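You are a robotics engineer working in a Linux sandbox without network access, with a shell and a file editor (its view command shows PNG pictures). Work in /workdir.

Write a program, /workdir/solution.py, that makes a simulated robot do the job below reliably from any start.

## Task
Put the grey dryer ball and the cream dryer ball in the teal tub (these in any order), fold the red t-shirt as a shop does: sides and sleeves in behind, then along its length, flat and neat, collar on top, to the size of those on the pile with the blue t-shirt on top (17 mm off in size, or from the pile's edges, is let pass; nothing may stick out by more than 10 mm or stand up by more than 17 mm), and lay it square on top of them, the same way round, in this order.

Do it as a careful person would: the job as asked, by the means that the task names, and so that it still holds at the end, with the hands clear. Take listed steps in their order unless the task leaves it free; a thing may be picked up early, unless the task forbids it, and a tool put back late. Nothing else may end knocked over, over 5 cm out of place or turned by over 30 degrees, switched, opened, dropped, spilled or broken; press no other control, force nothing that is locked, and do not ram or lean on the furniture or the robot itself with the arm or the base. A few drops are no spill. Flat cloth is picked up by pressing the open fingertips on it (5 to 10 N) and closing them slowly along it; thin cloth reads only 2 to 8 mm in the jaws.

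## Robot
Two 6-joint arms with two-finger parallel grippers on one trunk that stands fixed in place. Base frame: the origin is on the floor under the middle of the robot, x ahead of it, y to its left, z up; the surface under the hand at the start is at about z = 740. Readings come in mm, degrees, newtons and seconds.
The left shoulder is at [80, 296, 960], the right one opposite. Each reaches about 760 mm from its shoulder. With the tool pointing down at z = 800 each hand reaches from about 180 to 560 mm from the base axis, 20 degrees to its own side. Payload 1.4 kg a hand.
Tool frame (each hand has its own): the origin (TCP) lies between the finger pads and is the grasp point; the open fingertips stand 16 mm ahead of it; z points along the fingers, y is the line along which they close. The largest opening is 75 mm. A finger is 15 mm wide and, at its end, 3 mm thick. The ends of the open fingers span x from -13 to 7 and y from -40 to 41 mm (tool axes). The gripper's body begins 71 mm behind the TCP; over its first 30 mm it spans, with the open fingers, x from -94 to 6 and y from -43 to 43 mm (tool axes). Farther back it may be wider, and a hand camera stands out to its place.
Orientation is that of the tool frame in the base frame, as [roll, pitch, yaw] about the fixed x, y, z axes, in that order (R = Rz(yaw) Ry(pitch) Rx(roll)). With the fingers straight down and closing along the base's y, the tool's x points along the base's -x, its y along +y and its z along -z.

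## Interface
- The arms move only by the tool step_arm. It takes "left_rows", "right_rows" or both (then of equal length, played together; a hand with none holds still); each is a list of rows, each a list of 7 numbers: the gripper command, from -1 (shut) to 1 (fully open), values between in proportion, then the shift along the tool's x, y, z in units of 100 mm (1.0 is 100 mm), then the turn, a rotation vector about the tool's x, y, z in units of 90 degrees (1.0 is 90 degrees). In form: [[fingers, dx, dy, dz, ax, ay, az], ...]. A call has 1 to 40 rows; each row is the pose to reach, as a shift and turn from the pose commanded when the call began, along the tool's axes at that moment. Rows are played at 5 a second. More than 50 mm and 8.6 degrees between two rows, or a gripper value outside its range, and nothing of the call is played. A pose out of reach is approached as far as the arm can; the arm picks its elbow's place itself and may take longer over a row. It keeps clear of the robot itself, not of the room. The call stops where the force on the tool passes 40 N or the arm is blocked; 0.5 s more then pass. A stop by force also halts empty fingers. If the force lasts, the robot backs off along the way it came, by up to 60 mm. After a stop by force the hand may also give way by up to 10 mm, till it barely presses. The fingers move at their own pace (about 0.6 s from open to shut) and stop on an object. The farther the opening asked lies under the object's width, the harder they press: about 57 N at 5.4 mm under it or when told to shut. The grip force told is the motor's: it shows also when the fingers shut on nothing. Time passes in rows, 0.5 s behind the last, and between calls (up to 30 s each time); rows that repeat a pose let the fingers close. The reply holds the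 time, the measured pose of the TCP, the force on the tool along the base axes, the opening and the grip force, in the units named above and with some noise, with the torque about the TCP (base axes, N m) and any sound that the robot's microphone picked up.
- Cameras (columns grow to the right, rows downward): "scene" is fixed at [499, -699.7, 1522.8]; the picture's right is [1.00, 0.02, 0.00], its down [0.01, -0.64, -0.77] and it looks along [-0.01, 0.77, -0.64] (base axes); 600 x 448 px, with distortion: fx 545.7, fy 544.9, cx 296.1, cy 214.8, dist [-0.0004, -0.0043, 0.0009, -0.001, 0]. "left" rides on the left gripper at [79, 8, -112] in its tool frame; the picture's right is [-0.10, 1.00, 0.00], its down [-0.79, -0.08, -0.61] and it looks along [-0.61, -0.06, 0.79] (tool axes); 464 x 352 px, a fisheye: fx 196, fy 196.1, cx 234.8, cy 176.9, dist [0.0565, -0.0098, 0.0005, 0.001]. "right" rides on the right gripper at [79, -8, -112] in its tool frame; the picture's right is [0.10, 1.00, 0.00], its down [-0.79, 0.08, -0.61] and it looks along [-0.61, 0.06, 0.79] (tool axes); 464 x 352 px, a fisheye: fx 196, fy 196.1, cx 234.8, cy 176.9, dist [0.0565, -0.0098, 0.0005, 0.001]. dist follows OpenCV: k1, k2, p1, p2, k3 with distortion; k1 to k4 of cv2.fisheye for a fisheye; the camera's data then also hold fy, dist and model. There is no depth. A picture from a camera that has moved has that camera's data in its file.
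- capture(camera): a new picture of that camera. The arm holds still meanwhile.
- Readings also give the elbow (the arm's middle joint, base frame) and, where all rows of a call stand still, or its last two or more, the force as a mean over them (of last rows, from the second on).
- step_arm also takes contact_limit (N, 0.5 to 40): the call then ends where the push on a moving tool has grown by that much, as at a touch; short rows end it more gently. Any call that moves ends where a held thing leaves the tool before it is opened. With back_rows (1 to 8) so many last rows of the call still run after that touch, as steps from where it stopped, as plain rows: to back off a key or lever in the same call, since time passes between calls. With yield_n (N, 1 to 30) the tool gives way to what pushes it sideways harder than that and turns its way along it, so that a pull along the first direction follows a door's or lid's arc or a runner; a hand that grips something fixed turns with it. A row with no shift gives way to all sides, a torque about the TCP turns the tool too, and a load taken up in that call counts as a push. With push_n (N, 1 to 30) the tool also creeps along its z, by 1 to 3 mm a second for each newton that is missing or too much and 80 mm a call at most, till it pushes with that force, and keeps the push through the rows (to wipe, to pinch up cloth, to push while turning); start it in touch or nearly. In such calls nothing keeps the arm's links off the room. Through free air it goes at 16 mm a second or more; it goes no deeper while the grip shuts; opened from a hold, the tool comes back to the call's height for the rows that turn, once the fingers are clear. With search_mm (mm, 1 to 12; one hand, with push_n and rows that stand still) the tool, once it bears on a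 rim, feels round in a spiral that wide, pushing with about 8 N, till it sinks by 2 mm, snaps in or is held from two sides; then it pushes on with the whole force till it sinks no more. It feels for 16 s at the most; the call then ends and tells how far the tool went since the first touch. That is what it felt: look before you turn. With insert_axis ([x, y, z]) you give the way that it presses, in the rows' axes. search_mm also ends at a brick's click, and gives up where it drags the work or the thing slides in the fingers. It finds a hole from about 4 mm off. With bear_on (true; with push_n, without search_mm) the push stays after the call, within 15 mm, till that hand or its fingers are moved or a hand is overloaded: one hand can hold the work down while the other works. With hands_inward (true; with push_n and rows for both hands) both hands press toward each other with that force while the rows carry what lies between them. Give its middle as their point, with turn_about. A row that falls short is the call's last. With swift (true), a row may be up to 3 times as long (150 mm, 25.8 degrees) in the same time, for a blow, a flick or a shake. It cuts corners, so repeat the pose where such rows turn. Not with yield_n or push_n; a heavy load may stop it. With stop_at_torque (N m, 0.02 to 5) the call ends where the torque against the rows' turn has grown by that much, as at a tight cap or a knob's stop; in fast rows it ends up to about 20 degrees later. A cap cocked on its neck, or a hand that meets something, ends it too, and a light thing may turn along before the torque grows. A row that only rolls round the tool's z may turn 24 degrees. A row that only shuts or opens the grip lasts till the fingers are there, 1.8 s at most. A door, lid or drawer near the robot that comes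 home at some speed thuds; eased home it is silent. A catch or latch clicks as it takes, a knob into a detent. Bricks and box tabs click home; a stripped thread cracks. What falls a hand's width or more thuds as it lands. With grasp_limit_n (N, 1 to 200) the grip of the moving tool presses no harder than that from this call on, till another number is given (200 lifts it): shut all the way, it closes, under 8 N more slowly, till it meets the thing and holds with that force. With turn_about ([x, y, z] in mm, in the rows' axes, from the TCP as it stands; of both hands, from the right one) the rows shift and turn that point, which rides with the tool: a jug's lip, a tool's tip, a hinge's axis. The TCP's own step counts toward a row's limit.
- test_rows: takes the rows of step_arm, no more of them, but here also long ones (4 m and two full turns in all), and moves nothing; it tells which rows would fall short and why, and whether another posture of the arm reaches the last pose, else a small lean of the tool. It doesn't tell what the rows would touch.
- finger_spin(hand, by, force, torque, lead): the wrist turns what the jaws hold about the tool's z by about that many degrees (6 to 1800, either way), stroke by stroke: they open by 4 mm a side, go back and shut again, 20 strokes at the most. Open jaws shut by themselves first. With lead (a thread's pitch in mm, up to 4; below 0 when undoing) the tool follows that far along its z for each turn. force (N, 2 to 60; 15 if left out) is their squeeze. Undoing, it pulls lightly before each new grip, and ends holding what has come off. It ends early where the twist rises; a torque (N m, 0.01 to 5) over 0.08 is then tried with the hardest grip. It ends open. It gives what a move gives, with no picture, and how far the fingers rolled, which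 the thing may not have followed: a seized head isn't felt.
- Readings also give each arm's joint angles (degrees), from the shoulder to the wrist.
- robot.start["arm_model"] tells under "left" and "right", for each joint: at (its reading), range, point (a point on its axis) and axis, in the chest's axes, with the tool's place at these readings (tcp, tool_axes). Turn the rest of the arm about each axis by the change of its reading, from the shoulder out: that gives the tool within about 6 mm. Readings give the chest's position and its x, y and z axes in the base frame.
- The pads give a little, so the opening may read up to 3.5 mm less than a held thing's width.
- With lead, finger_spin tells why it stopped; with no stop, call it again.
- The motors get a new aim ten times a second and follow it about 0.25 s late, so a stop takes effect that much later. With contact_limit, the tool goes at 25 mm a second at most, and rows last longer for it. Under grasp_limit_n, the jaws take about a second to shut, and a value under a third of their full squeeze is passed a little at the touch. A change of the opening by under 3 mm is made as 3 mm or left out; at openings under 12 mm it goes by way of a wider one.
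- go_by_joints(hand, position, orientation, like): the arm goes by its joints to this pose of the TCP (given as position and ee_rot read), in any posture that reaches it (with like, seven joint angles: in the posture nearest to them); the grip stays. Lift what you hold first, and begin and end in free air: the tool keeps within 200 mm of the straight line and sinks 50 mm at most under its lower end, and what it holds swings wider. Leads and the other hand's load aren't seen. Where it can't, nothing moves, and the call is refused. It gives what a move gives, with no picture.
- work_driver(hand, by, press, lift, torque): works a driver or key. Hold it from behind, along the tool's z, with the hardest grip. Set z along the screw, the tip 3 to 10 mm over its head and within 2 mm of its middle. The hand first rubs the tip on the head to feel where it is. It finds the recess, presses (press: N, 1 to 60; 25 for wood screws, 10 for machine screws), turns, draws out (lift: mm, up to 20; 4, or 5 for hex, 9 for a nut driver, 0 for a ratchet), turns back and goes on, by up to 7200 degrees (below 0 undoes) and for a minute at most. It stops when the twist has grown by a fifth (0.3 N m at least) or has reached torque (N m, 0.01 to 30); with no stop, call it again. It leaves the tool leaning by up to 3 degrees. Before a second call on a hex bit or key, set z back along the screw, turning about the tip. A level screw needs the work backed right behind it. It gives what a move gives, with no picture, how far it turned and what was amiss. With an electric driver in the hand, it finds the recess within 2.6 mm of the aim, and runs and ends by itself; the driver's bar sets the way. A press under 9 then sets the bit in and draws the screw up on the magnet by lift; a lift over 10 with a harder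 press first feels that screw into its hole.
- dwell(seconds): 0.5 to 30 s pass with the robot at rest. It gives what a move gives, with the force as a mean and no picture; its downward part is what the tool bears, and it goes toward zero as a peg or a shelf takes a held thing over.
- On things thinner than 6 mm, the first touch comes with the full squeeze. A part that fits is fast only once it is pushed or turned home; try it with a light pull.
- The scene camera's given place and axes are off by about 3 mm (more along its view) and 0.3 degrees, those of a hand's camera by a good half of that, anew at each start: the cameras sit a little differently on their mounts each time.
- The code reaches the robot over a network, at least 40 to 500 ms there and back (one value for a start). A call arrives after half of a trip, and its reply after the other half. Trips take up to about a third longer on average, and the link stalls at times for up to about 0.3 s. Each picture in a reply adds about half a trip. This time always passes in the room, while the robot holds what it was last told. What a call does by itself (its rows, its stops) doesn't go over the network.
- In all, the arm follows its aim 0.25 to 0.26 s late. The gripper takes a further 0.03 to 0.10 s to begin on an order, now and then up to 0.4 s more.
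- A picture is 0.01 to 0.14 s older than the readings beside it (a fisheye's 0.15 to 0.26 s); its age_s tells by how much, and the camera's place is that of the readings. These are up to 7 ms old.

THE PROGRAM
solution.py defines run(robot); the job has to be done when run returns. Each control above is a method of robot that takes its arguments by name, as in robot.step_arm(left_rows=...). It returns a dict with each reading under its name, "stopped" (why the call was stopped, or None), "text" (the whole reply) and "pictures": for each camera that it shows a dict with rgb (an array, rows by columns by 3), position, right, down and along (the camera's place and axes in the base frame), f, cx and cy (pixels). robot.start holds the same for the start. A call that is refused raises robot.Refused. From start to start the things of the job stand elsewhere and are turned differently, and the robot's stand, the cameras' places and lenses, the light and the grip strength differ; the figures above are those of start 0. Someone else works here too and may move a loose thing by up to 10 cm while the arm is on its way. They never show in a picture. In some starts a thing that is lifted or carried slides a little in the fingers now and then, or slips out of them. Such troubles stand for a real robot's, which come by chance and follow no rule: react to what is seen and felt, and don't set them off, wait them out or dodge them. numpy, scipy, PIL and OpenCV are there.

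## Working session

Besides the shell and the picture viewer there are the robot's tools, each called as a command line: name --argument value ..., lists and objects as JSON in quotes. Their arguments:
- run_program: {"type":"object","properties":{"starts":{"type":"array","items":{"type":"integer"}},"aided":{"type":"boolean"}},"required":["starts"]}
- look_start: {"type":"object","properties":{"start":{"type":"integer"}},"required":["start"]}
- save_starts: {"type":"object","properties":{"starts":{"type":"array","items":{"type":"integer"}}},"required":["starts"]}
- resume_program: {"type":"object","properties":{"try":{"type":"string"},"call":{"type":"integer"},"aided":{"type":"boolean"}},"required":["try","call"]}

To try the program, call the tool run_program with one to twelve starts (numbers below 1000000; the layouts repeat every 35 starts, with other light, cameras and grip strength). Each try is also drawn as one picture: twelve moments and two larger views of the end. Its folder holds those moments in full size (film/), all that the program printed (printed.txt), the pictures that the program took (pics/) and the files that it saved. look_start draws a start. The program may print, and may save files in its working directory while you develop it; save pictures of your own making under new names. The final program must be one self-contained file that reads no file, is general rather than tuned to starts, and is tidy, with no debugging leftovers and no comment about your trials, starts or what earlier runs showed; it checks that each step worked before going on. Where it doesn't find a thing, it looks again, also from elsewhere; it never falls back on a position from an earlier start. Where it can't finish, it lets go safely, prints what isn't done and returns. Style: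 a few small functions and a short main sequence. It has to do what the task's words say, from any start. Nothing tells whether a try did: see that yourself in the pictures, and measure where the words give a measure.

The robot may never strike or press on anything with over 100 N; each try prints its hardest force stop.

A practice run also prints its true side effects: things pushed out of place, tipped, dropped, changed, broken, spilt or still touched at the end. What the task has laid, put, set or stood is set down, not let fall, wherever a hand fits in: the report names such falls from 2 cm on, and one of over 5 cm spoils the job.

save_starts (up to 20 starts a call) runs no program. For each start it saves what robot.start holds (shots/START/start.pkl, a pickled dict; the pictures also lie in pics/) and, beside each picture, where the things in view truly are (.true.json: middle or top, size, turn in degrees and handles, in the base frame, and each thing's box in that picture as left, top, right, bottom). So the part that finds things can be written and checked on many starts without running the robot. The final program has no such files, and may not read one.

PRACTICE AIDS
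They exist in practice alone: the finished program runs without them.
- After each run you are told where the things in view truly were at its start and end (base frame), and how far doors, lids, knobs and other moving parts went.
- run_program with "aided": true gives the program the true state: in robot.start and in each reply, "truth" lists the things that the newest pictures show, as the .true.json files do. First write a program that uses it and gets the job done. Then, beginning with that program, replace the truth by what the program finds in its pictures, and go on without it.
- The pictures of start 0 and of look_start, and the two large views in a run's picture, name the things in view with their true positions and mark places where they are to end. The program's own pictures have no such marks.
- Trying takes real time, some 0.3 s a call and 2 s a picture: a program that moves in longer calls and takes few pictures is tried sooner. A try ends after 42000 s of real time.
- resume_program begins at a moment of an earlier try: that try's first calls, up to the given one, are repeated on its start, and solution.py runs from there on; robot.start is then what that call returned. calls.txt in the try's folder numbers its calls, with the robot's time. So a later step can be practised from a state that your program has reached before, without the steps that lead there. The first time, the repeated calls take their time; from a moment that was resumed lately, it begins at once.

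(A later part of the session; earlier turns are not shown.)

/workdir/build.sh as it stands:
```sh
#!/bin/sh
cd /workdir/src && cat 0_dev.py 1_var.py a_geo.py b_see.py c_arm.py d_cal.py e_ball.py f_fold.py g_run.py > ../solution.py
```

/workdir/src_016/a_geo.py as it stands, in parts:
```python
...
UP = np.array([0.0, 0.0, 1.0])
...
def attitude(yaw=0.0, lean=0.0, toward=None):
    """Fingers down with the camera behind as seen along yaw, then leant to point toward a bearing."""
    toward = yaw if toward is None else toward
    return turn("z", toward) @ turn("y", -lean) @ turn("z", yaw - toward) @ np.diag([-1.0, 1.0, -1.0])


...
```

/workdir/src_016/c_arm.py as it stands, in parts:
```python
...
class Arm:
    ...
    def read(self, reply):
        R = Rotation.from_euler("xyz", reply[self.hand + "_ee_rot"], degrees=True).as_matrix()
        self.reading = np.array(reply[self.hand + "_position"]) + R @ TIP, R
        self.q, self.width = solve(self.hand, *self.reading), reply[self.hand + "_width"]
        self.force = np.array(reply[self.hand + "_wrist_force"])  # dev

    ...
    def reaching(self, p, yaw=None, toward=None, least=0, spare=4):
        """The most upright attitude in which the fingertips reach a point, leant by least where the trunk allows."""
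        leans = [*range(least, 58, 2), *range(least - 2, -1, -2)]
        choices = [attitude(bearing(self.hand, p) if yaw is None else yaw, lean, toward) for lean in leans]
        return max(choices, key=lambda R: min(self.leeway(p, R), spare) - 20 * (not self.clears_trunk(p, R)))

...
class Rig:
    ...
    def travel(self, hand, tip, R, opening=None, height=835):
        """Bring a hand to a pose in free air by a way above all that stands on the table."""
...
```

```bash
cd /workdir && cat src/f_fold.py
```

```text
# ---------------------------------------------------------------- handling cloth

def find_shirt(rig, folded, near, hand=None):
    """The frame and the border of the shirt, with these sides folded in, measured from above."""
    z = TABLE + 3 + 2 * len(folded)
    for guess in sightings(rig, "red", outline(*folded), z, "right", near):
        centre = place(guess, [225, 0])
        looker = hand or nearer(centre)
        yaw = 0 if abs(guess[2] % 180 - 90) < 45 else -SIDE[looker] * 90
        edge = border(rig.look_down(centre, looker, yaw), "red", centre, 330, z)
        frame, support = best_fit(edge, outline(*folded), guess)
        log("  cloth", frame, support)  # dev
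        report(rig, False)  # dev
        if support > 450 and abs(frame[2] - near[2]) < 35:
            return frame, edge
    raise Trouble("the red t-shirt does not lie as it should")


def measure_packet(rig, near, floor=TABLE):
    """The frame and the size of the folded shirt, measured from above."""
    for guess in sightings(rig, "red", oblong(*PILE) + [PILE[0] / 2, 0, 0, 0], floor + 16, "right", near):
        centre = place(guess, [110, 0])
        yaw = -90 if radius("right", centre) > 480 or floor > TABLE else 90
        picture = rig.look_down(centre + 35 * heading(yaw), "right", yaw, z=floor + 180)
        found = find_packet(picture, np.array([*guess[:2], near[2]]), floor + 16)
        report(rig, False)  # dev
        if found and abs(found[1] - PILE).max() < 45:
            return found
    raise Trouble("the folded shirt has not the size of those on the pile")


def slide(rig, frames, presses, force, floor=TABLE):
    """Press open fingertips on the cloth and slide it through a row of frames.

    presses: hand -> (place in the frame, yaw of the hand in the frame, its least lean)."""
    steps, paths = [frames[0]], {}
    for a, b in zip(frames, frames[1:]):
        n = int(max(np.linalg.norm((b - a)[:2]) / 26, abs(b[2] - a[2]) / 7.5)) + 1
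        steps += [a + (b - a) * (i + 1) / n for i in range(n)]
    for hand, (uw, yaw, lean) in presses.items():
        places = np.array([place(frame, uw, floor + 3) for frame in steps])
        ways = np.diff(places, axis=0, prepend=places[:1])
        path = [(p, rig.arm[hand].reaching(p + (25 if lean else 60) * UP, frame[2] + yaw, least=lean), 75,
                 force * (0.35 * way / (np.linalg.norm(way) + 2) - UP)) for p, way, frame in zip(places, ways, steps)]
        (p, R, *_), (q, S, *_) = path[0], path[-1]
        before, after = (at + [0, SIDE[hand] * np.clip(60 - SIDE[hand] * at[1], 0, 70) * (len(presses) - 1), 72] for at in (p, q))
        paths[hand] = [(before, R, 75), (p + 42 * UP, R, 75), (p + 18 * UP, R, 75), (p + 5 * UP, R, 75), (p, R, 75, -force / 2 * UP),
                       *path, path[-1], (q, S, 75, -force / 2 * UP), (q + 16 * UP, S, 75), (q + 44 * UP, S, 75), (after, S, 75)]
    rig.park(*(hand for hand in SIDE if hand not in paths))
    rig.gather({hand: path[0][:2] for hand, path in paths.items()}, 75)
    rig.play({hand: path[1:] for hand, path in paths.items()})


def slide_shirt(rig, folded, frame, goal):
    """Slide the shirt to a frame with both hands on the side that leads; returns what find_shirt then sees."""
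    way = unit(local(frame, goal))
    lead = 1 if way[1] > 0 else -1
    spots = [[u + 30 * way[0], way[1] * (52 if lead in folded else 110)] for u in (70, 345)][::1 if abs(frame[2]) < 90 else -1]
    halfway = place((frame + goal) / 2, spots[1])
    far = nearer(halfway)
    slide(rig, [frame, goal], {far: (spots[1], bearing(far, halfway) - goal[2], 30),
                               HAND[-SIDE[far]]: (spots[0], 72 * SIDE[far] - goal[2], 30)}, 4.5)
    return find_shirt(rig, folded, goal, far)


def move_shirt(rig, folded, frame, goal):
    """Bring the shirt to a frame, in several goes if need be; returns where it has got to."""
    for near_enough in (10, 32, 32):
        if np.linalg.norm((goal - frame) * [1, 1, 3]) > near_enough:
            frame = slide_shirt(rig, folded, frame, np.array(goal, float))[0]
    return frame


def pinch(rig, model, frame, grips, opening, z, force=5.0, hover=45, reach=70, tilt=4, floor=TABLE):
    """Pinch the cloth's edge. grips: hand -> (place on the edge, bearing outward, attitude).

    Returns for each hand where, in the frame, the cloth in its jaws lay."""
    def middle(hand, frame):
        return place(frame, grips[hand][0], floor + 1) + heading(grips[hand][1]) * (6 - opening / 2)

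    def tilted(hand, most):
        """The grip's attitude with the outer finger lowered, as far as the reach allows."""
        choices = [rotvec(heading(grips[hand][1] + 90) * k) @ grips[hand][2] for k in range(most, -1, -1)]
        return next((R for R in choices if rig.arm[hand].motors(middle(hand, frame) + 30 * UP, R)[2] > 32), choices[-1])

    held = {}
    for attempt, thinnest in enumerate((1.5, 1.3, 0.9, 0.9)):
        Rs = {hand: tilted(hand, tilt + 3 * attempt) for hand in grips if hand not in held}
        height, push = hover - 14 * len(held), -(force + 1.5 * attempt) * UP
        rig.gather({hand: (middle(hand, frame) + height * UP, R) for hand, R in Rs.items()}, opening)
        frames, paths, spots = {}, {}, {}
        for hand, R in Rs.items():
            edge = border(rig.look(hand), "red", place(frame, grips[hand][0]), reach, z)
            seen, support = fit(edge, model, frame, (30, 18, 10, 6), stiff=1)
            frames[hand] = seen if support > 50 and rig.arm[hand].motors(middle(hand, seen) + 30 * UP, R)[2] > 24 else frame
            log("  local", hand, middle(hand, seen) - middle(hand, frame), support, "tilt", angles(R @ grips[hand][2].T), frames[hand] is seen)  # dev
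            p = middle(hand, frames[hand])
            paths[hand] = [(p + h * UP, R, opening) for h in (height / 2 + 14, 16, 5)] + [(p, R, opening, push * k) for k in (0.4, 1)]
        rig.play(paths)
        for hand, R in Rs.items():
            p, out = point(rig.arm[hand].tip(), floor + 1), heading(grips[hand][1])
            spots[hand] = local(frames[hand], p - out * opening / 2)
            paths[hand] = [(p - out * opening / 2 * t, R, opening * (1 - t), push - 2 * out) for t in (0.25, 0.5, 0.75, 1, 1)]
        rig.play(paths)
        held.update({hand: spots[hand] for hand in Rs if rig.arm[hand].width > thinnest})
        log("  held", held)  # dev
        if len(held) == len(grips):
            return held
        rig.play({hand: [(point(rig.arm[hand].tip(), floor + h), R, 0 if hand in held else min(opening, k))
                         for h, k in ((4, 0), (9, 12), (14, 12), (30, 75))] for hand, R in Rs.items()})
    raise Trouble("the cloth could not be pinched")


# ---------------------------------------------------------------- folding the sides in

def arch(y, span):
    """The height of a flap's edge, y before its fold line, that lay span from it."""
    return 15 + 0.9 * (span - np.hypot(y, 12) + 12 * abs(y) / span)


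def let_go(state, away, rise):
    """Open the jaws, draw them off the cloth's edge and lift them."""
    p, R, _ = state
    path = [(p, R, 24)] * 2 + glide((p, R, 24), p + away + 10 * UP, step=12)
    for way in rise:
        path += glide(path[-1], path[-1][0] + way, step=30)
    return path


def fold_over(rig, frame, side, model, spots):
    """Pinch a side of the shirt at these spots (hand -> place on its edge) and lay it over the fold line."""
    far, out, grips, paths = HAND[side], heading(frame[2] + 91 * side), {}, {}
    for hand, uw in spots.items():
        arm, p = rig.arm[hand], place(frame, uw)
        lean = next((lean for lean in range(-8, -24, -2) if arm.clears_trunk(p, attitude(frame[2], lean))), -24)
        R = arm.reaching(p + 45 * UP, frame[2], spare=12) if hand == far else attitude(frame[2], lean)
        grips[hand] = uw, frame[2] + 90 * side, R
    held = pinch(rig, model, frame, grips, 30, TABLE + 3)
    spans = {hand: max(10, side * w - np.interp(u, [17, 335], [V["near_line"], V["far_line"]])) for hand, (u, w) in held.items()}
    longest = max(spans.values())
    n = int(longest / 8) + 2
    for hand, span in spans.items():
        start, R0 = point(rig.arm[hand].tip(), TABLE + 1), grips[hand][2]
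        end = start - out * 2 * span
        if hand == far:
            R1, pace = rig.arm[far].reaching(end - out * 16 + 45 * UP, frame[2], bearing(far, end), spare=6), 1.7
            leave = -16 * out, [10 * out + 40 * UP]
        else:       # this hand leans aside and backs away to let the other pass
            R1, pace = rotvec(heading(frame[2]) * 35 * side) @ R0, 3.3
            leave = -20 * out, [50 * UP - 30 * out, [30, 0, 50] - 130 * out]
        paths[hand] = []
        for t in np.arange(1, n + 1) / n:
            y = np.clip(longest * (1 - 2 * t), -span, span)
            paths[hand].append((start + out * (y - span) + UP * arch(y, span), between((0, R0), (0, R1), min(1, pace * t))[1], 0))
            if y == -span:
                break
        paths[hand] += let_go(paths[hand][-1], *leave)
    sabotage(paths, "side", side)  # dev
    rig.carry(paths, -1)
    rig.park(HAND[-side])


def stray_spot(edge, frame, side):
    """Where to take cloth that lies outside a folded side, the sleeve before the hem; None if there is none."""
    u, w = local(frame, edge).T
    for zone, slant in (((200, 480), 0), ((-30, 200), 0.3)):
        stray = (side * w > 112) & (u > zone[0]) & (u < zone[1])
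        log("  stray", zone, stray.sum(), np.sort(side * w[(u > zone[0]) & (u < zone[1])])[-12:][:1])  # dev
        if stray.sum() > 12:
            i = np.argmax(np.where(stray, side * w - slant * u, -np.inf))
            return [max(u[i], 16), w[i]]
    return None


def fold_side(rig, frame, side, folded):
    """Fold a side in by its sleeve's tip and its hem's corner, then whatever of it still lies outside."""
    model, spots = outline(*folded), {HAND[side]: [337, side * 260], HAND[-side]: [16, side * 166.5]}
    for _ in range(4):
        fold_over(rig, frame, side, model, spots)
        frame, edge = find_shirt(rig, folded + [side], frame, HAND[side])
        spot = stray_spot(edge, frame, side)
        if spot:
            centre = place(frame, [max(spot[0], 100), side * 100])
            edge = border(rig.look_down(centre, nearer(centre), -90 * side), "red", centre, 250, TABLE + 4)
            spot = stray_spot(edge, frame, side)
        if not spot:
            return frame
        model, spots = local_border(frame, edge), {HAND[side if spot[0] > 200 else -side]: spot}
    raise Trouble("a side of the shirt does not stay folded in")


def fold_sides(rig, frame):
    """Fold both sides in, each after sliding the shirt to where the hands reach it; returns the strip's frame."""
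    frame = find_shirt(rig, [], frame)[0]
    side, x = 1 if frame[1] < 0 else -1, max(234, frame[0] - 40)
    stage("side 1")  # dev
    frame = fold_side(rig, move_shirt(rig, [], frame, [x, -side * max(V["aside"], abs(frame[1]) - 10), 0]), side, [])
    stage("side 2")  # dev
    return fold_side(rig, move_shirt(rig, [side], frame, [x, side * V["aside"], 0]), -side, [side])


# ---------------------------------------------------------------- folding it along its length

def turn_round(rig, frame, goal, tub, pile):
    """Turn the strip half round about its middle, clear of the tub and the pile, with a hand on each end."""
    y = max(np.arange(-150, 151, 5), key=lambda y: min(room([frame[0] + 220, y], tub, pile), 255) - abs(y - frame[1]) / 1000)
    start, end = shifted(move_shirt(rig, [1, -1], frame, [max(234, frame[0]), y, 0]), 220), shifted(goal, 220)
    stage("turn")  # dev
    way = 1 if start[1] > 0 else -1
    end[2] = 185 * way
    spots = {HAND[way]: [338, way * 32], HAND[-way]: [75, -way * 32]}
    for part in range(3):
        frames = [shifted(start + (end - start) * [t, max(0, 3 * t - 2), t], -220) for t in np.linspace(part, part + 1, 9) / 3]
        presses = {}
        for hand, uw in sorted(spots.items(), key=lambda spot: -place(frames[4], spot[1])[0]):
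            p = place(frames[4], uw)
            presses[hand] = uw, (bearing(hand, p) if p[0] > 390 else -95 * SIDE[hand]) - frames[4][2], 26
        slide(rig, frames, presses, 6)
    return find_shirt(rig, [1, -1], goal, HAND[-way])


def camera_clear(tip, R, tub, pile):
    camera = tip + R @ CAMERA
    return camera[2] > TABLE + (69 if room(camera, tub, pile) < 28 else 42)


def landing_attitude(arm, p, facing, tub, pile):
    """An attitude for laying a shoulder down at p, with the jaws as nearly square to the fold as the reach allows."""
    for slant in range(V["slant"], 19, -4):
        R = arm.reaching(p, facing - SIDE[arm.hand] * slant, least=36)
        if arm.reaches(p, R, 4) and R[2, 2] < -0.74 and camera_clear(p, R, tub, pile):
            break
    log("  slant", arm.hand, slant, np.degrees(np.arccos(-R[2, 2])).round())  # dev
    return R


def roll_over(rig, strip, edge, tub, pile):
    """Lift the strip's shoulders, which point at the robot, draw it straight and roll them over onto its hem.

    Returns the folded shirt's frame; or None, with the strip laid flat again, if a shoulder slipped."""
    hem = fit(edge[local(strip, edge)[:, 0] < 210], outline(1, -1), strip, (25, 14, 8))[0]
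    facing, grips, paths = strip[2] - 180, {}, {}
    for hand, side in SIDE.items():
        corner, leans = [431, -side * 86], [attitude(facing - side * 116, lean) for lean in (38, 35, 32)]
        R = next((R for R in leans if camera_clear(place(strip, corner), R, tub, pile)), leans[-1])
        grips[hand] = corner, facing + side * 154, R
    held = pinch(rig, outline(1, -1), strip, grips, V["bite"], TABLE + 5, hover=70, tilt=V["tilt"])
    back = max(0, min(arm.tip()[0] for arm in rig.arm.values()) - V["back_x"])
    log("  hem", hem, "strip", strip, "back", back)  # dev
    hem = shifted(hem, back)
    sweep = heading(hem[2] - 180) * V["sweep"]
    for hand, side in SIDE.items():
        (u, w), R0 = held[hand], grips[hand][2]
        first, end = place(strip, [u + back, w - side * V["spread"]]), place(hem, [V["sum"] - u, w - side * V["spread"]])
        R1 = landing_attitude(rig.arm[hand], end + sweep + 40 * UP, hem[2] - 180, tub, pile)
        start, last = point(rig.arm[hand].tip(), TABLE + 1), end - unit(sweep) * V["drop"] + V["cap"] * UP
        first = first + V["cap"] * UP
        paths[hand] = ([(start + (first - start) * t, R0, 0) for t in (0.12, 0.3, 0.5, 0.7, 0.87, 1)]
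                       + [(*between((first, R0), (last, R1), t), 0) for t in np.arange(1, 16) / 15]
                       + [(last + (end + V["land"] * UP - last) * t, R1, 0) for t in (0.25, 0.5, 0.75, 1)])
    sabotage(paths, "length", 0)  # dev
    if V["watch"]:  # dev
        report(rig)  # dev
        for a, b in ((0, 6), (6, 18), (18, 21), (21, 24)):  # dev
            rig.carry({hand: path[a:b] for hand, path in paths.items()}, 0.6); report(rig)  # dev
        paths = {hand: path[24:] for hand, path in paths.items()}  # dev
    if rig.carry(paths, 0.6) or rig.passed(paths) > 21 or V["watch"]:
        steps = ((0.4, 0, 23), (0.8, 0, 46), (1, 6, 46), (1, 25, 46), (0, 60, 46))
        rig.play({hand: [(path[-1][0] + sweep * k + up * UP, path[-1][1], opening) for k, up, opening in steps] for hand, path in paths.items()})
        return shifted(hem, 195, 0, -180)
    for hand, path in {hand: path[:rig.passed(paths)] for hand, path in paths.items()}.items():
        paths[hand] = path[:4:-1] + glide(path[:6][-1], point(path[:6][-1][0], TABLE + 15), step=20)
        paths[hand] += let_go(paths[hand][-1], 0 * UP, [60 * UP])
    rig.carry(paths, -1)
    return None


def fold_length(rig, strip, edge_x, tub, pile):
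    """Turn the strip so that its collar points at the robot and fold it; returns the folded shirt's frame and size."""
    goal = np.array([max(668, edge_x + 412), np.clip(0, pile[1] + 300, tub[1] - 275), 180])
    strip, edge = turn_round(rig, strip, goal, tub, pile)
    for _ in range(3):
        for _ in range(2):
            if not -12 < strip[0] - goal[0] < 32 or abs(strip[1] - goal[1]) > 40 or abs(strip[2] - 180) > 10:
                strip, edge = slide_shirt(rig, [1, -1], strip, goal)
        stage("length")  # dev
        packet = roll_over(rig, strip, edge, tub, pile)
        if packet is not None:
            return measure_packet(rig, packet)
        strip, edge = slide_shirt(rig, [1, -1], find_shirt(rig, [1, -1], shifted(strip, 70))[0], goal)
    raise Trouble("the shirt's shoulders keep slipping")


# ---------------------------------------------------------------- laying it on the pile

def offset(packet, goal):
    """How far the folded shirt's middle is from its goal, along and across, and by how much it is turned."""
    return np.array([*local(shifted(goal, 110), shifted(packet, 110)), (packet[2] - goal[2] + 180) % 360 - 180])


def bring_behind(rig, packet, size, pile):
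    """Slide the folded shirt to just behind the pile; returns its frame and size there."""
    goal = shifted(pile, PILE[0] / 2 + 32)
    for _ in range(3):
        if (abs(offset(packet, goal) - [10, 0, 0]) > [24, 12, 5]).any():
            start, end = shifted(packet, 110), shifted(goal, 110)
            start[2] = end[2] + offset(packet, goal)[2]
            beside = min(local(end, start)[1], 225)
            slide(rig, [start] + [shifted(end, 0, beside)] * bool(beside > 60) + [end], {"right": ([0, 0], 0, 0)}, 6)
            packet, size = measure_packet(rig, goal)
            log("  OFF", offset(packet, goal))  # dev
    return packet, size


def draw_onto(rig, packet, size, pile, goal):
    """Take the middle of the fold and draw the shirt over the pile's far edge to its goal; False if it slipped."""
    hand, opening, floor = "right", 36, PILE_TOP if gap(packet, pile, PILE) < 0 else TABLE
    if V["watch_draw"] and pile[1] > -400: rig.travel("left", *rig.arm["left"].reachable(place(pile, [90, 290], 775), attitude(-90, 45)), 75)  # dev
    R = rig.arm[hand].reaching(place(packet, [opening - 7, 0], floor + 45), packet[2] - 90, packet[2], least=6)
    u, w = pinch(rig, oblong(*size) + [size[0] / 2, 0, 0, 0], packet, {hand: ([0, V["hitch"]], packet[2] + 180, R)},
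                 opening, floor + 14, 5.5, reach=130, tilt=0, floor=floor)[hand]
    u0, u1 = local(goal, rig.arm[hand].tip())[0], max(u - 6, 197 - goal[0])
    lean = np.clip(0.7 * (place(goal, [u1, 0])[0] - 240), -32, 0)
    path, H = [rig.at(hand)], V["lift"]
    for u, z, tilt in ((u0 - 10, 28, 12), (u0 - 25, H, 6), (min(u0 - 25, u1 + 60 + H), H, lean / 3), (u1 + H / 4, 11 + 0.6 * H, lean), (u1, 22, lean)):
        p = place(goal, [max(u, u1), w], PILE_TOP + z)
        R = rig.arm[hand].reaching(p, goal[2] - 90, goal[2], least=tilt) if tilt > 0 else attitude(goal[2] - 90, tilt, goal[2])
        path += glide(path[-1], p, R, step=28)
    pull = heading(goal[2] + 180)
    path = [(p, R, 0, pull * np.clip((u0 - local(goal, p)[0]) / 200, 0, 1)) for p, R, _ in path[1:]]
    if V["watch_draw"]:  # dev
        for d in (24, 70, 125, 180, 235):  # dev
            n = max(1, sum(local(goal, p)[0] > u0 - d - 2 for p, *_ in path[:-1]))  # dev
            if len(path) > 1: rig.carry({hand: path[:n]}, 0.6); path = path[n:]; rig.look("left" if pile[1] > -400 else "right"); report(rig, False)  # dev
    held = rig.carry({hand: path}, 0.6)
    p, R, _ = rig.at(hand)
    rig.play({hand: [(p - R[:, 2] * out + up * UP, R, 28) for out, up in ((0, 3), (0, 6), (20, 8), (45, 25))]})
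    return held


def nudge(rig, p, way, yaw, twist, opening):
    """Press the fingertips on the shirt on the pile at p and move them along a way, going by the arm's readings."""
    arm, push = rig.arm["right"], -V["press"] * UP
    R = arm.reaching(p + 60 * UP, yaw)
    rig.travel("right", p + 70 * UP, R, opening)
    rig.play({"right": [(p + h * UP, R, opening) for h in (42, 18)] + [(p, R, opening, push * k) for k in (0.5, 1, 1)]})
    target, R = arm.tip() + way, turn("z", twist) @ R
    log("  nudge", p, way, twist)  # dev
    for _ in range(4):
        if np.linalg.norm((target - arm.tip())[:2]) > 1.5:
            p = p + point(target - arm.tip(), 0)
            rig.play({"right": [(p, R, opening, push)] * 2})
    p = point(arm.tip(), p[2])
    rig.play({"right": [(p, R, opening, push), (p, R, opening, push / 2)] + [(p + h * UP, R, opening) for h in (12, 35, 70)]})


def square_up(rig, packet, size, goal):
    """Pat the shirt's fold flat, and nudge whichever end lies off its goal; returns its frame and size."""
    for w in (-55, 55):
        nudge(rig, place(packet, [V["pat_u"], w], PILE_TOP + 8), 0 * UP, packet[2] - 90, 0, 40)
        rig.look("right"); report(rig, False)  # dev
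    for attempt in range(4):
        packet, size = measure_packet(rig, goal, PILE_TOP)
        log("  OFF", offset(packet, goal))  # dev
        front, back = (place(goal, [u, 0]) - place(packet, [u, 0]) for u in (0, size[0]))
        if attempt == 3 or max(np.linalg.norm(front), np.linalg.norm(back)) < V["enough"]:
            return packet, size
        u = 60 if np.linalg.norm(front) > np.linalg.norm(back) else V["spot"]
        way = place(goal, [u, 0]) - place(packet, [u, 0])
        nudge(rig, place(packet, [u, 0], PILE_TOP + 8), way + V["extra"] * unit(way), packet[2] + V["press_yaw"], -offset(packet, goal)[2], 75)


def lay_on_pile(rig, packet, size, pile):
    """Get the folded shirt onto the pile and slide it square."""
    pile = find_pile(rig, pile)
    packet, size = bring_behind(rig, packet, size, pile)
    goal = shifted(pile, max(-3 - size[0] / 2, 168 - pile[0]))
    log("  PILE", pile, "goal", goal)  # dev
    for _ in range(3):
        stage("draw")  # dev
        held = draw_onto(rig, packet, size, pile, goal)
        packet, size = measure_packet(rig, goal if held else shifted(goal, local(goal, rig.at("right")[0])[0] - 28), PILE_TOP)
        log("  OFF", offset(packet, goal))  # dev
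        if offset(packet, goal)[0] < 40:
            break
    stage("square")  # dev
    packet, size = square_up(rig, packet, size, goal)
    rig.travel("right", *rig.arm["right"].reachable(place(pile, [70, 240], 790), attitude(-45, 45)), 75); rig.look("right")  # dev
    if (abs(offset(packet, goal)) > [17, 17, 8]).any() or abs(size - PILE).max() > 20:
        raise Trouble("the folded shirt does not match the pile's edges")
```

```bash
cd /workdir && cat dev/fake2.py && sed -n 1,80p tmp/s4.py && cat tmp/m6.py
```

```text
"""Kinematic dry run with the perception replaced by the expected values."""
import sys, os, numpy as np
sys.path.insert(0, '/workdir'); sys.path.insert(0, '/workdir/dev')
import tools
from fake import Fake, Ro
CALLS = []
class F2(Fake):
    def reply(s):
        r = super().reply()
        fr = sys._getframe()
        while fr and fr.f_code.co_name != 'play': fr = fr.f_back
        if fr and fr.f_back.f_code.co_name == 'pinch':
            for h, path in fr.f_locals['paths'].items():
                arm = fr.f_locals['self'].arm[h]; tip, R = s.G['chain'](h, arm.motors(*path[-1][:2]))[:2]
                r[h + '_position'] = (tip - R @ s.G['TIP']).tolist(); r[h + '_ee_rot'] = Ro.from_matrix(R).as_euler('xyz', degrees=True).tolist()
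        for h in s.p:
            if s.w[h] < 1: r[h + '_width'] = 48 if s.G['STATE']['tag'] == 'balls' else 3
        return r
    def step_arm(s, **k):
        n = len(s.trace); before = (dict(s.p), dict(s.R), dict(s.w)); r = super().step_arm(**k)
        CALLS.append((s.k, s.G['STATE']['tag'], [before[:2]] + [t[1:] for t in s.trace[n:]], min(before[2]['left'], s.w['left']), min(before[2]['right'], s.w['right'])))
        s.tags += [s.G['STATE']['tag']] * (len(s.trace) - n); s.ws += [dict(s.w)] * (len(s.trace) - n)
        return r
def box(P, X=156, Z0=798, Z1=855):
    dx = P[..., 0] - X; dz = np.maximum(P[..., 2] - Z1, Z0 - P[..., 2]); dy = abs(P[..., 1]) - 430
    d = np.stack([dx, dy, dz], -1)
    return np.linalg.norm(np.maximum(d, 0), axis=-1) + np.minimum(d.max(-1), 0)
def check(G, f, T):
    worst = {}; where = {}
    def note(key, v):
        if int(v) < worst.get(key, 1e9): worst[key] = int(v); where[key] = (round(t, 1), {h: (p[h] + R[h] @ G['TIP']).round().tolist() for h in p})
    for (t, p, R), tag in zip(f.trace, f.tags):
        S = {}
        for h in p:
            tip = p[h] + R[h] @ G['TIP']; q = G['solve'](h, tip, R[h]); _, _, P, _ = G['chain'](h, q)
            body = p[h] + R[h] @ [-44, 0, -90]; cam = p[h] + R[h] @ [87, -9 * G['SIDE'][h], -122]
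            S[h] = np.vstack([np.linspace(a, b, 12) for a, b in ((P[1], P[2]), (P[2], P[3]), (P[3], P[4]), (P[4], body), (body, tip), (body, cam))])
            B = p[h] + np.array([[x, y, z] for x in (-94, -44, 6) for y in (-50, 0, 50) for z in (-71, -100)] + [[-10, y, z] for y in (-60, 60) for z in (-30, -50)]) @ R[h].T
            S[h + 'B'] = B
            d = min(box(cam) - 19, box(B).min())
            if d < 8: note((tag, h[0], 'plate'), d)
            floor = 740
            for name, size, top in (('teal tub', (160, 100), 785), ('folded blue t-shirt', (229, 189), 782)):
                if (abs(tip[:2] - T[name]['centre'][:2]) < np.array(size) / 2 + 25).all() and tip[2] < top + 25: note((tag, h[0], 'tip ' + name[:4]), tip[2] - top)
            for name, size, top in (('teal tub', (160, 100), 785), ('folded blue t-shirt', (229, 189), 782)):
                if name in T and (abs(cam[:2] - T[name]['centre'][:2]) < np.array(size) / 2 + 19).all(): floor = top
            if cam[2] - 19 - floor < 0: note((tag, h[0], 'camfloor'), cam[2] - 19 - floor)
        D = np.linalg.norm(S['left'][:, None] - S['right'][None], axis=2); i, j = np.unravel_index(D.argmin(), D.shape)
        names = 'upper fore wrist hand finger cam'.split()
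        if D.min() < 135: note((tag, names[i // 12], names[j // 12]), D.min())
        d = np.linalg.norm(S['leftB'][:, None] - S['rightB'][None], axis=2).min()
        if d < 60: note((tag, 'bodies'), d)
    print('   ', worst)
    if 'WHERE' in os.environ:
        for key in worst:
            if os.environ['WHERE'] in key: print('      ', key, worst[key], where[key])
def main(k):
    os.makedirs('/workdir/tmp/f', exist_ok=True); os.chdir('/workdir/tmp/f'); G = {}
    exec(open('/workdir/solution.py').read(), G)
    if 'SOFT' not in os.environ: G['STIFFNESS'] = G['STIFFNESS'] * 1e3
    T = tools.truth(k); T.setdefault('folded blue t-shirt', dict(centre=[335, -480, 771], yaw=-90))
    oc = np.array(T['red t-shirt']['own_corners'])
    f = F2(k); f.k = k; f.G = G; f.tags = []; f.ws = []
    G['keep'] = lambda *a: None; G['develop'] = lambda p: dict(rgb=np.zeros((2, 2, 3)), position=np.array([0., 0, 1000])); G['hide_gripper'] = lambda *a: None; G['sample'] = lambda p, g: np.zeros(g.shape); G['Arm'].camera = lambda s, p, fix: p
    G['find_flat_shirt'] = lambda *p: np.array([*oc[:2, :2].mean(0), 0])
    def adjust(rig, shots, frame):
        rng = np.random.default_rng(k + int(os.environ.get('SEED', 0)))
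        if 'SEED' in os.environ:
            for arm in rig.arm.values():
                arm.fix[:6] = rng.normal(size=6) * [0.8, 0.5, 0.6, 2.2, 2, 2]
                home = G['solve'](arm.hand, [300, 300 * G['SIDE'][arm.hand], 940], G['attitude']())
                arm.fix[6:9] = G['chain'](arm.hand, home)[0] - arm.pose(home, arm.fix)[0] + rng.normal(size=3) * 4
                arm.settle()
        return frame, 0
    G['adjust'] = adjust
    G['border'] = lambda *a: np.zeros((50, 4)); G['best_fit'] = G['fit'] = lambda e, poly, frame, *a, **k: (np.array(frame, float), 999)
    def oblong(p, colour, *a):
        t = T['teal tub' if colour == 'teal' else 'folded blue t-shirt']; return np.array([*t['centre'][:2], t['yaw'] + 90.])
    G['find_shape'] = oblong
    mp = G['measure_packet']; G['find_packet'] = lambda *a: (0, np.array([220, 188]))
    G['measure_packet'] = lambda rig, frame, *a: (mp(rig, frame, *a), (np.array(frame, float), np.array([218, 188])))[1]
    balls = [np.array([*T[c + ' dryer ball']['centre'][:2], 765.5]) for c in ('grey', 'cream')]; n = [0]
    def find_ball(p, centre, reach, admit, least=0):
        return balls.pop(0) if reach > 500 else np.array(centre, float)
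    G['find_ball'] = find_ball
    def inside(p, tub):
        n[0] += 1; return [G['place'](tub, [38, 0])] * (n[0] - 1)
    G['balls_in_tub'] = inside
    if os.path.exists('/workdir/dev/fake_patch.py'): exec(open('/workdir/dev/fake_patch.py').read(), dict(G=G, T=T, np=np))
    G['run'](f); print(k, 'time', round(f.t)); check(G, f, T)
    tag = ''; seen = {}
    for l in open('log.txt'):
        if l.startswith('=='): tag = l[3:].split('[')[0]
        if 'OUT' in l or 'TROUBLE' in l or l.startswith(('  swing', '  slant', '  back', '  tilt')):
            seen[tag, l[:22]] = seen.get((tag, l[:22]), 0) + 1
            if seen[tag, l[:22]] <= 1: print('   ', tag, l.strip())
for k in sys.argv[1:]: main(int(k))
import pickle; pickle.dump(CALLS, open('/workdir/tmp/calls.pkl', 'wb'))
"""Per start: strip before the length fold, packet on the table, packet on the pile."""
import sys, numpy as np
sys.path.insert(0,'/workdir/dev')
from vw import *
run, starts = sys.argv[1], sys.argv[2].split(',')
ims=[]
for s in starts:
    P = pics(f'{run}_start{s}'); row=[]
    c=[p for p in P if p['tag']=='find_shirt']
    if c:
        p=c[-1]; t=shirt(p); row.append(top(p,t['centre'],255,125,746,0.6,f"{s} {t['top_z']:.0f}"))
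    c=[p for p in P if p['tag']=='measure_packet']
    for p in c[:1]+c[1:][-1:]:
        t=shirt(p); polys=[]; on = t['centre'][2] > 775
        if on:
            b = p['truth']['folded blue t-shirt']; polys=[G['place'](np.array([*b['centre'][:2], b['yaw']+90]), G['oblong'](229,189)[:, :2])]
        row.append(top(p,t['centre'],153,135,800 if on else 758,1.0,f"{p['stage']} {t['top_z']:.0f}",polys=polys))
    if row: ims.append(np.hstack([r[:305] for r in row]))
sheet(ims,2)
import sys, re, ast, numpy as np
sys.path.insert(0,'/workdir/dev')
from vw import *
np.set_printoptions(precision=0, suppress=True, linewidth=220)
run = sys.argv[1]
for s in sys.argv[2].split(','):
    P = pics(f'{run}_start{s}'); print(s, re.search(r'^V \d+ (\{[^}]*\})', open(f'runs/{run}_start{s}/log.txt').read(), re.M).group(1))
    for p in P:
        if p['stage'] in ('length','behind','draw','square','end') and p['tag'] in ('report','measure_packet'):
            t = shirt(p); b = p['truth']['folded blue t-shirt']; c = np.array(t['corners']); o = np.array(t['own_corners'])
            print('  ', p['stage'].ljust(7), p['tag'][:4], 'top', t['top_z'], 'ctr', np.array(t['centre']), 'hem', o[:2].mean(0), 'neck', np.array(t['neck']), 'blue', b['centre'][:2], b['yaw'], 'corners', c[:, :2].ravel())
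```

```bash
cd /workdir && python - <<'E'
import re
s=open('src/f_fold.py').read()
s=s.replace('''    R = arm.reaching(p + 60 * UP, yaw)
    rig.travel("right", p + 70 * UP, R, opening)''','''    R = attitude(yaw, 0.7 * (p[0] - 245), 0) if p[0] < 245 else arm.reaching(p + 60 * UP, yaw)
    rig.travel("right", p + 70 * UP, R, opening)''')
open('src/f_fold.py','w').write(s)
E
./build.sh && SOFT=1 SEED=3 python dev/fake2.py 2 3 4 5 8 9 12 13 15 16 21 26 2>&1 | cut -c1-420
```

```text
2 time 426
    {('balls', 'l', 'tip teal'): -28, ('side 1', 'fore', 'fore'): 126, ('side 1', 'cam', 'hand'): 126, ('side 2', 'fore', 'fore'): 134, ('turn', 'r', 'camfloor'): -1, ('square', 'r', 'tip fold'): 5}
    length  slant left 40 38.0
    length  slant right 20 44.0
3 time 391
    {('balls', 'l', 'tip teal'): -21, ('side 2', 'fore', 'fore'): 134, ('side 2', 'cam', 'hand'): 127, ('side 2', 'cam', 'finger'): 134, ('turn', 'l', 'camfloor'): 0, ('draw', 'r', 'tip fold'): -72, ('square', 'r', 'tip fold'): -9}
    length  slant left 40 40.0
    length  slant right 40 40.0
4 time 404
    {('balls', 'l', 'tip teal'): -20, ('side 1', 'fore', 'fore'): 125, ('side 1', 'hand', 'cam'): 119, ('side 1', 'finger', 'cam'): 129, ('side 2', 'fore', 'fore'): 127, ('length', 'bodies'): 54, ('draw', 'r', 'tip fold'): 23, ('square', 'r', 'tip fold'): -1}
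    length  slant left 40 42.0
    length  slant right 40 38.0
5 time 400
    {('balls', 'l', 'tip teal'): -26, ('side 1', 'fore', 'fore'): 119, ('side 1', 'hand', 'cam'): 119, ('side 1', 'finger', 'cam'): 131, ('side 2', 'finger', 'cam'): 127, ('side 2', 'fore', 'fore'): 120, ('turn', 'r', 'camfloor'): -4, ('length', 'bodies'): 42, ('draw', 'r', 'tip fold'): -61, ('draw', 'r', 'plate'): 7, ('square', 'r', 'tip fold'): -10}
    length  slant left 40 42.0
    length  slant right 40 40.0
8 time 403
    {('balls', 'l', 'tip teal'): -25, ('side 1', 'fore', 'fore'): 131, ('side 1', 'hand', 'cam'): 112, ('side 1', 'finger', 'cam'): 132, ('side 2', 'fore', 'fore'): 133, ('side 2', 'cam', 'hand'): 131, ('length', 'r', 'plate'): 6, ('length', 'bodies'): 53, ('draw', 'r', 'tip fold'): 20, ('square', 'r', 'tip fold'): -3}
    length  slant left 40 40.0
    length  slant right 40 36.0
9 time 399
    {('balls', 'l', 'tip teal'): -21, ('length', 'r', 'camfloor'): 0, ('draw', 'r', 'tip fold'): -66, ('square', 'r', 'tip fold'): -5}
    length  slant left 40 36.0
    length  slant right 40 42.0
12 time 402
    {('balls', 'l', 'tip teal'): -24, ('side 1', 'hand', 'cam'): 134, ('turn', 'r', 'camfloor'): -3, ('length', 'r', 'camfloor'): -1, ('draw', 'r', 'tip fold'): -68, ('square', 'r', 'tip fold'): -8}
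    length  slant left 28 42.0
    length  slant right 40 40.0
13 time 391
    {('balls', 'l', 'tip teal'): -16, ('side 1', 'cam', 'hand'): 126, ('side 2', 'fore', 'fore'): 131, ('draw', 'r', 'tip fold'): -57, ('square', 'r', 'tip fold'): -1}
    length  slant left 40 38.0
    length  slant right 40 42.0
15 time 396
    {('balls', 'l', 'tip teal'): -33, ('turn', 'l', 'camfloor'): -13, ('draw', 'r', 'tip fold'): -62, ('square', 'r', 'tip fold'): -3}
    length  slant left 36 42.0
    length  slant right 40 40.0
16 time 415
    {('balls', 'l', 'tip teal'): -25, ('side 1', 'fore', 'fore'): 134, ('side 2', 'hand', 'cam'): 130, ('draw', 'r', 'tip fold'): -52, ('square', 'r', 'tip fold'): 0}
    length  slant left 40 42.0
    length  slant right 40 40.0
21 time 396
    {('balls', 'l', 'tip teal'): -27, ('side 1', 'fore', 'fore'): 130, ('side 1', 'cam', 'hand'): 123, ('side 2', 'fore', 'fore'): 127, ('side 2', 'hand', 'cam'): 121, ('length', 'bodies'): 45, ('draw', 'r', 'tip fold'): 19, ('square', 'r', 'tip fold'): -3}
    length  slant left 40 36.0
    length  slant right 40 36.0
26 time 410
    {('balls', 'l', 'tip teal'): -26, ('square', 'r', 'tip fold'): 2}
    length  slant left 40 42.0
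    length  slant right 20 44.0
```

```bash
cd /workdir && cp -r src src_017
```

```text
(no output)
```

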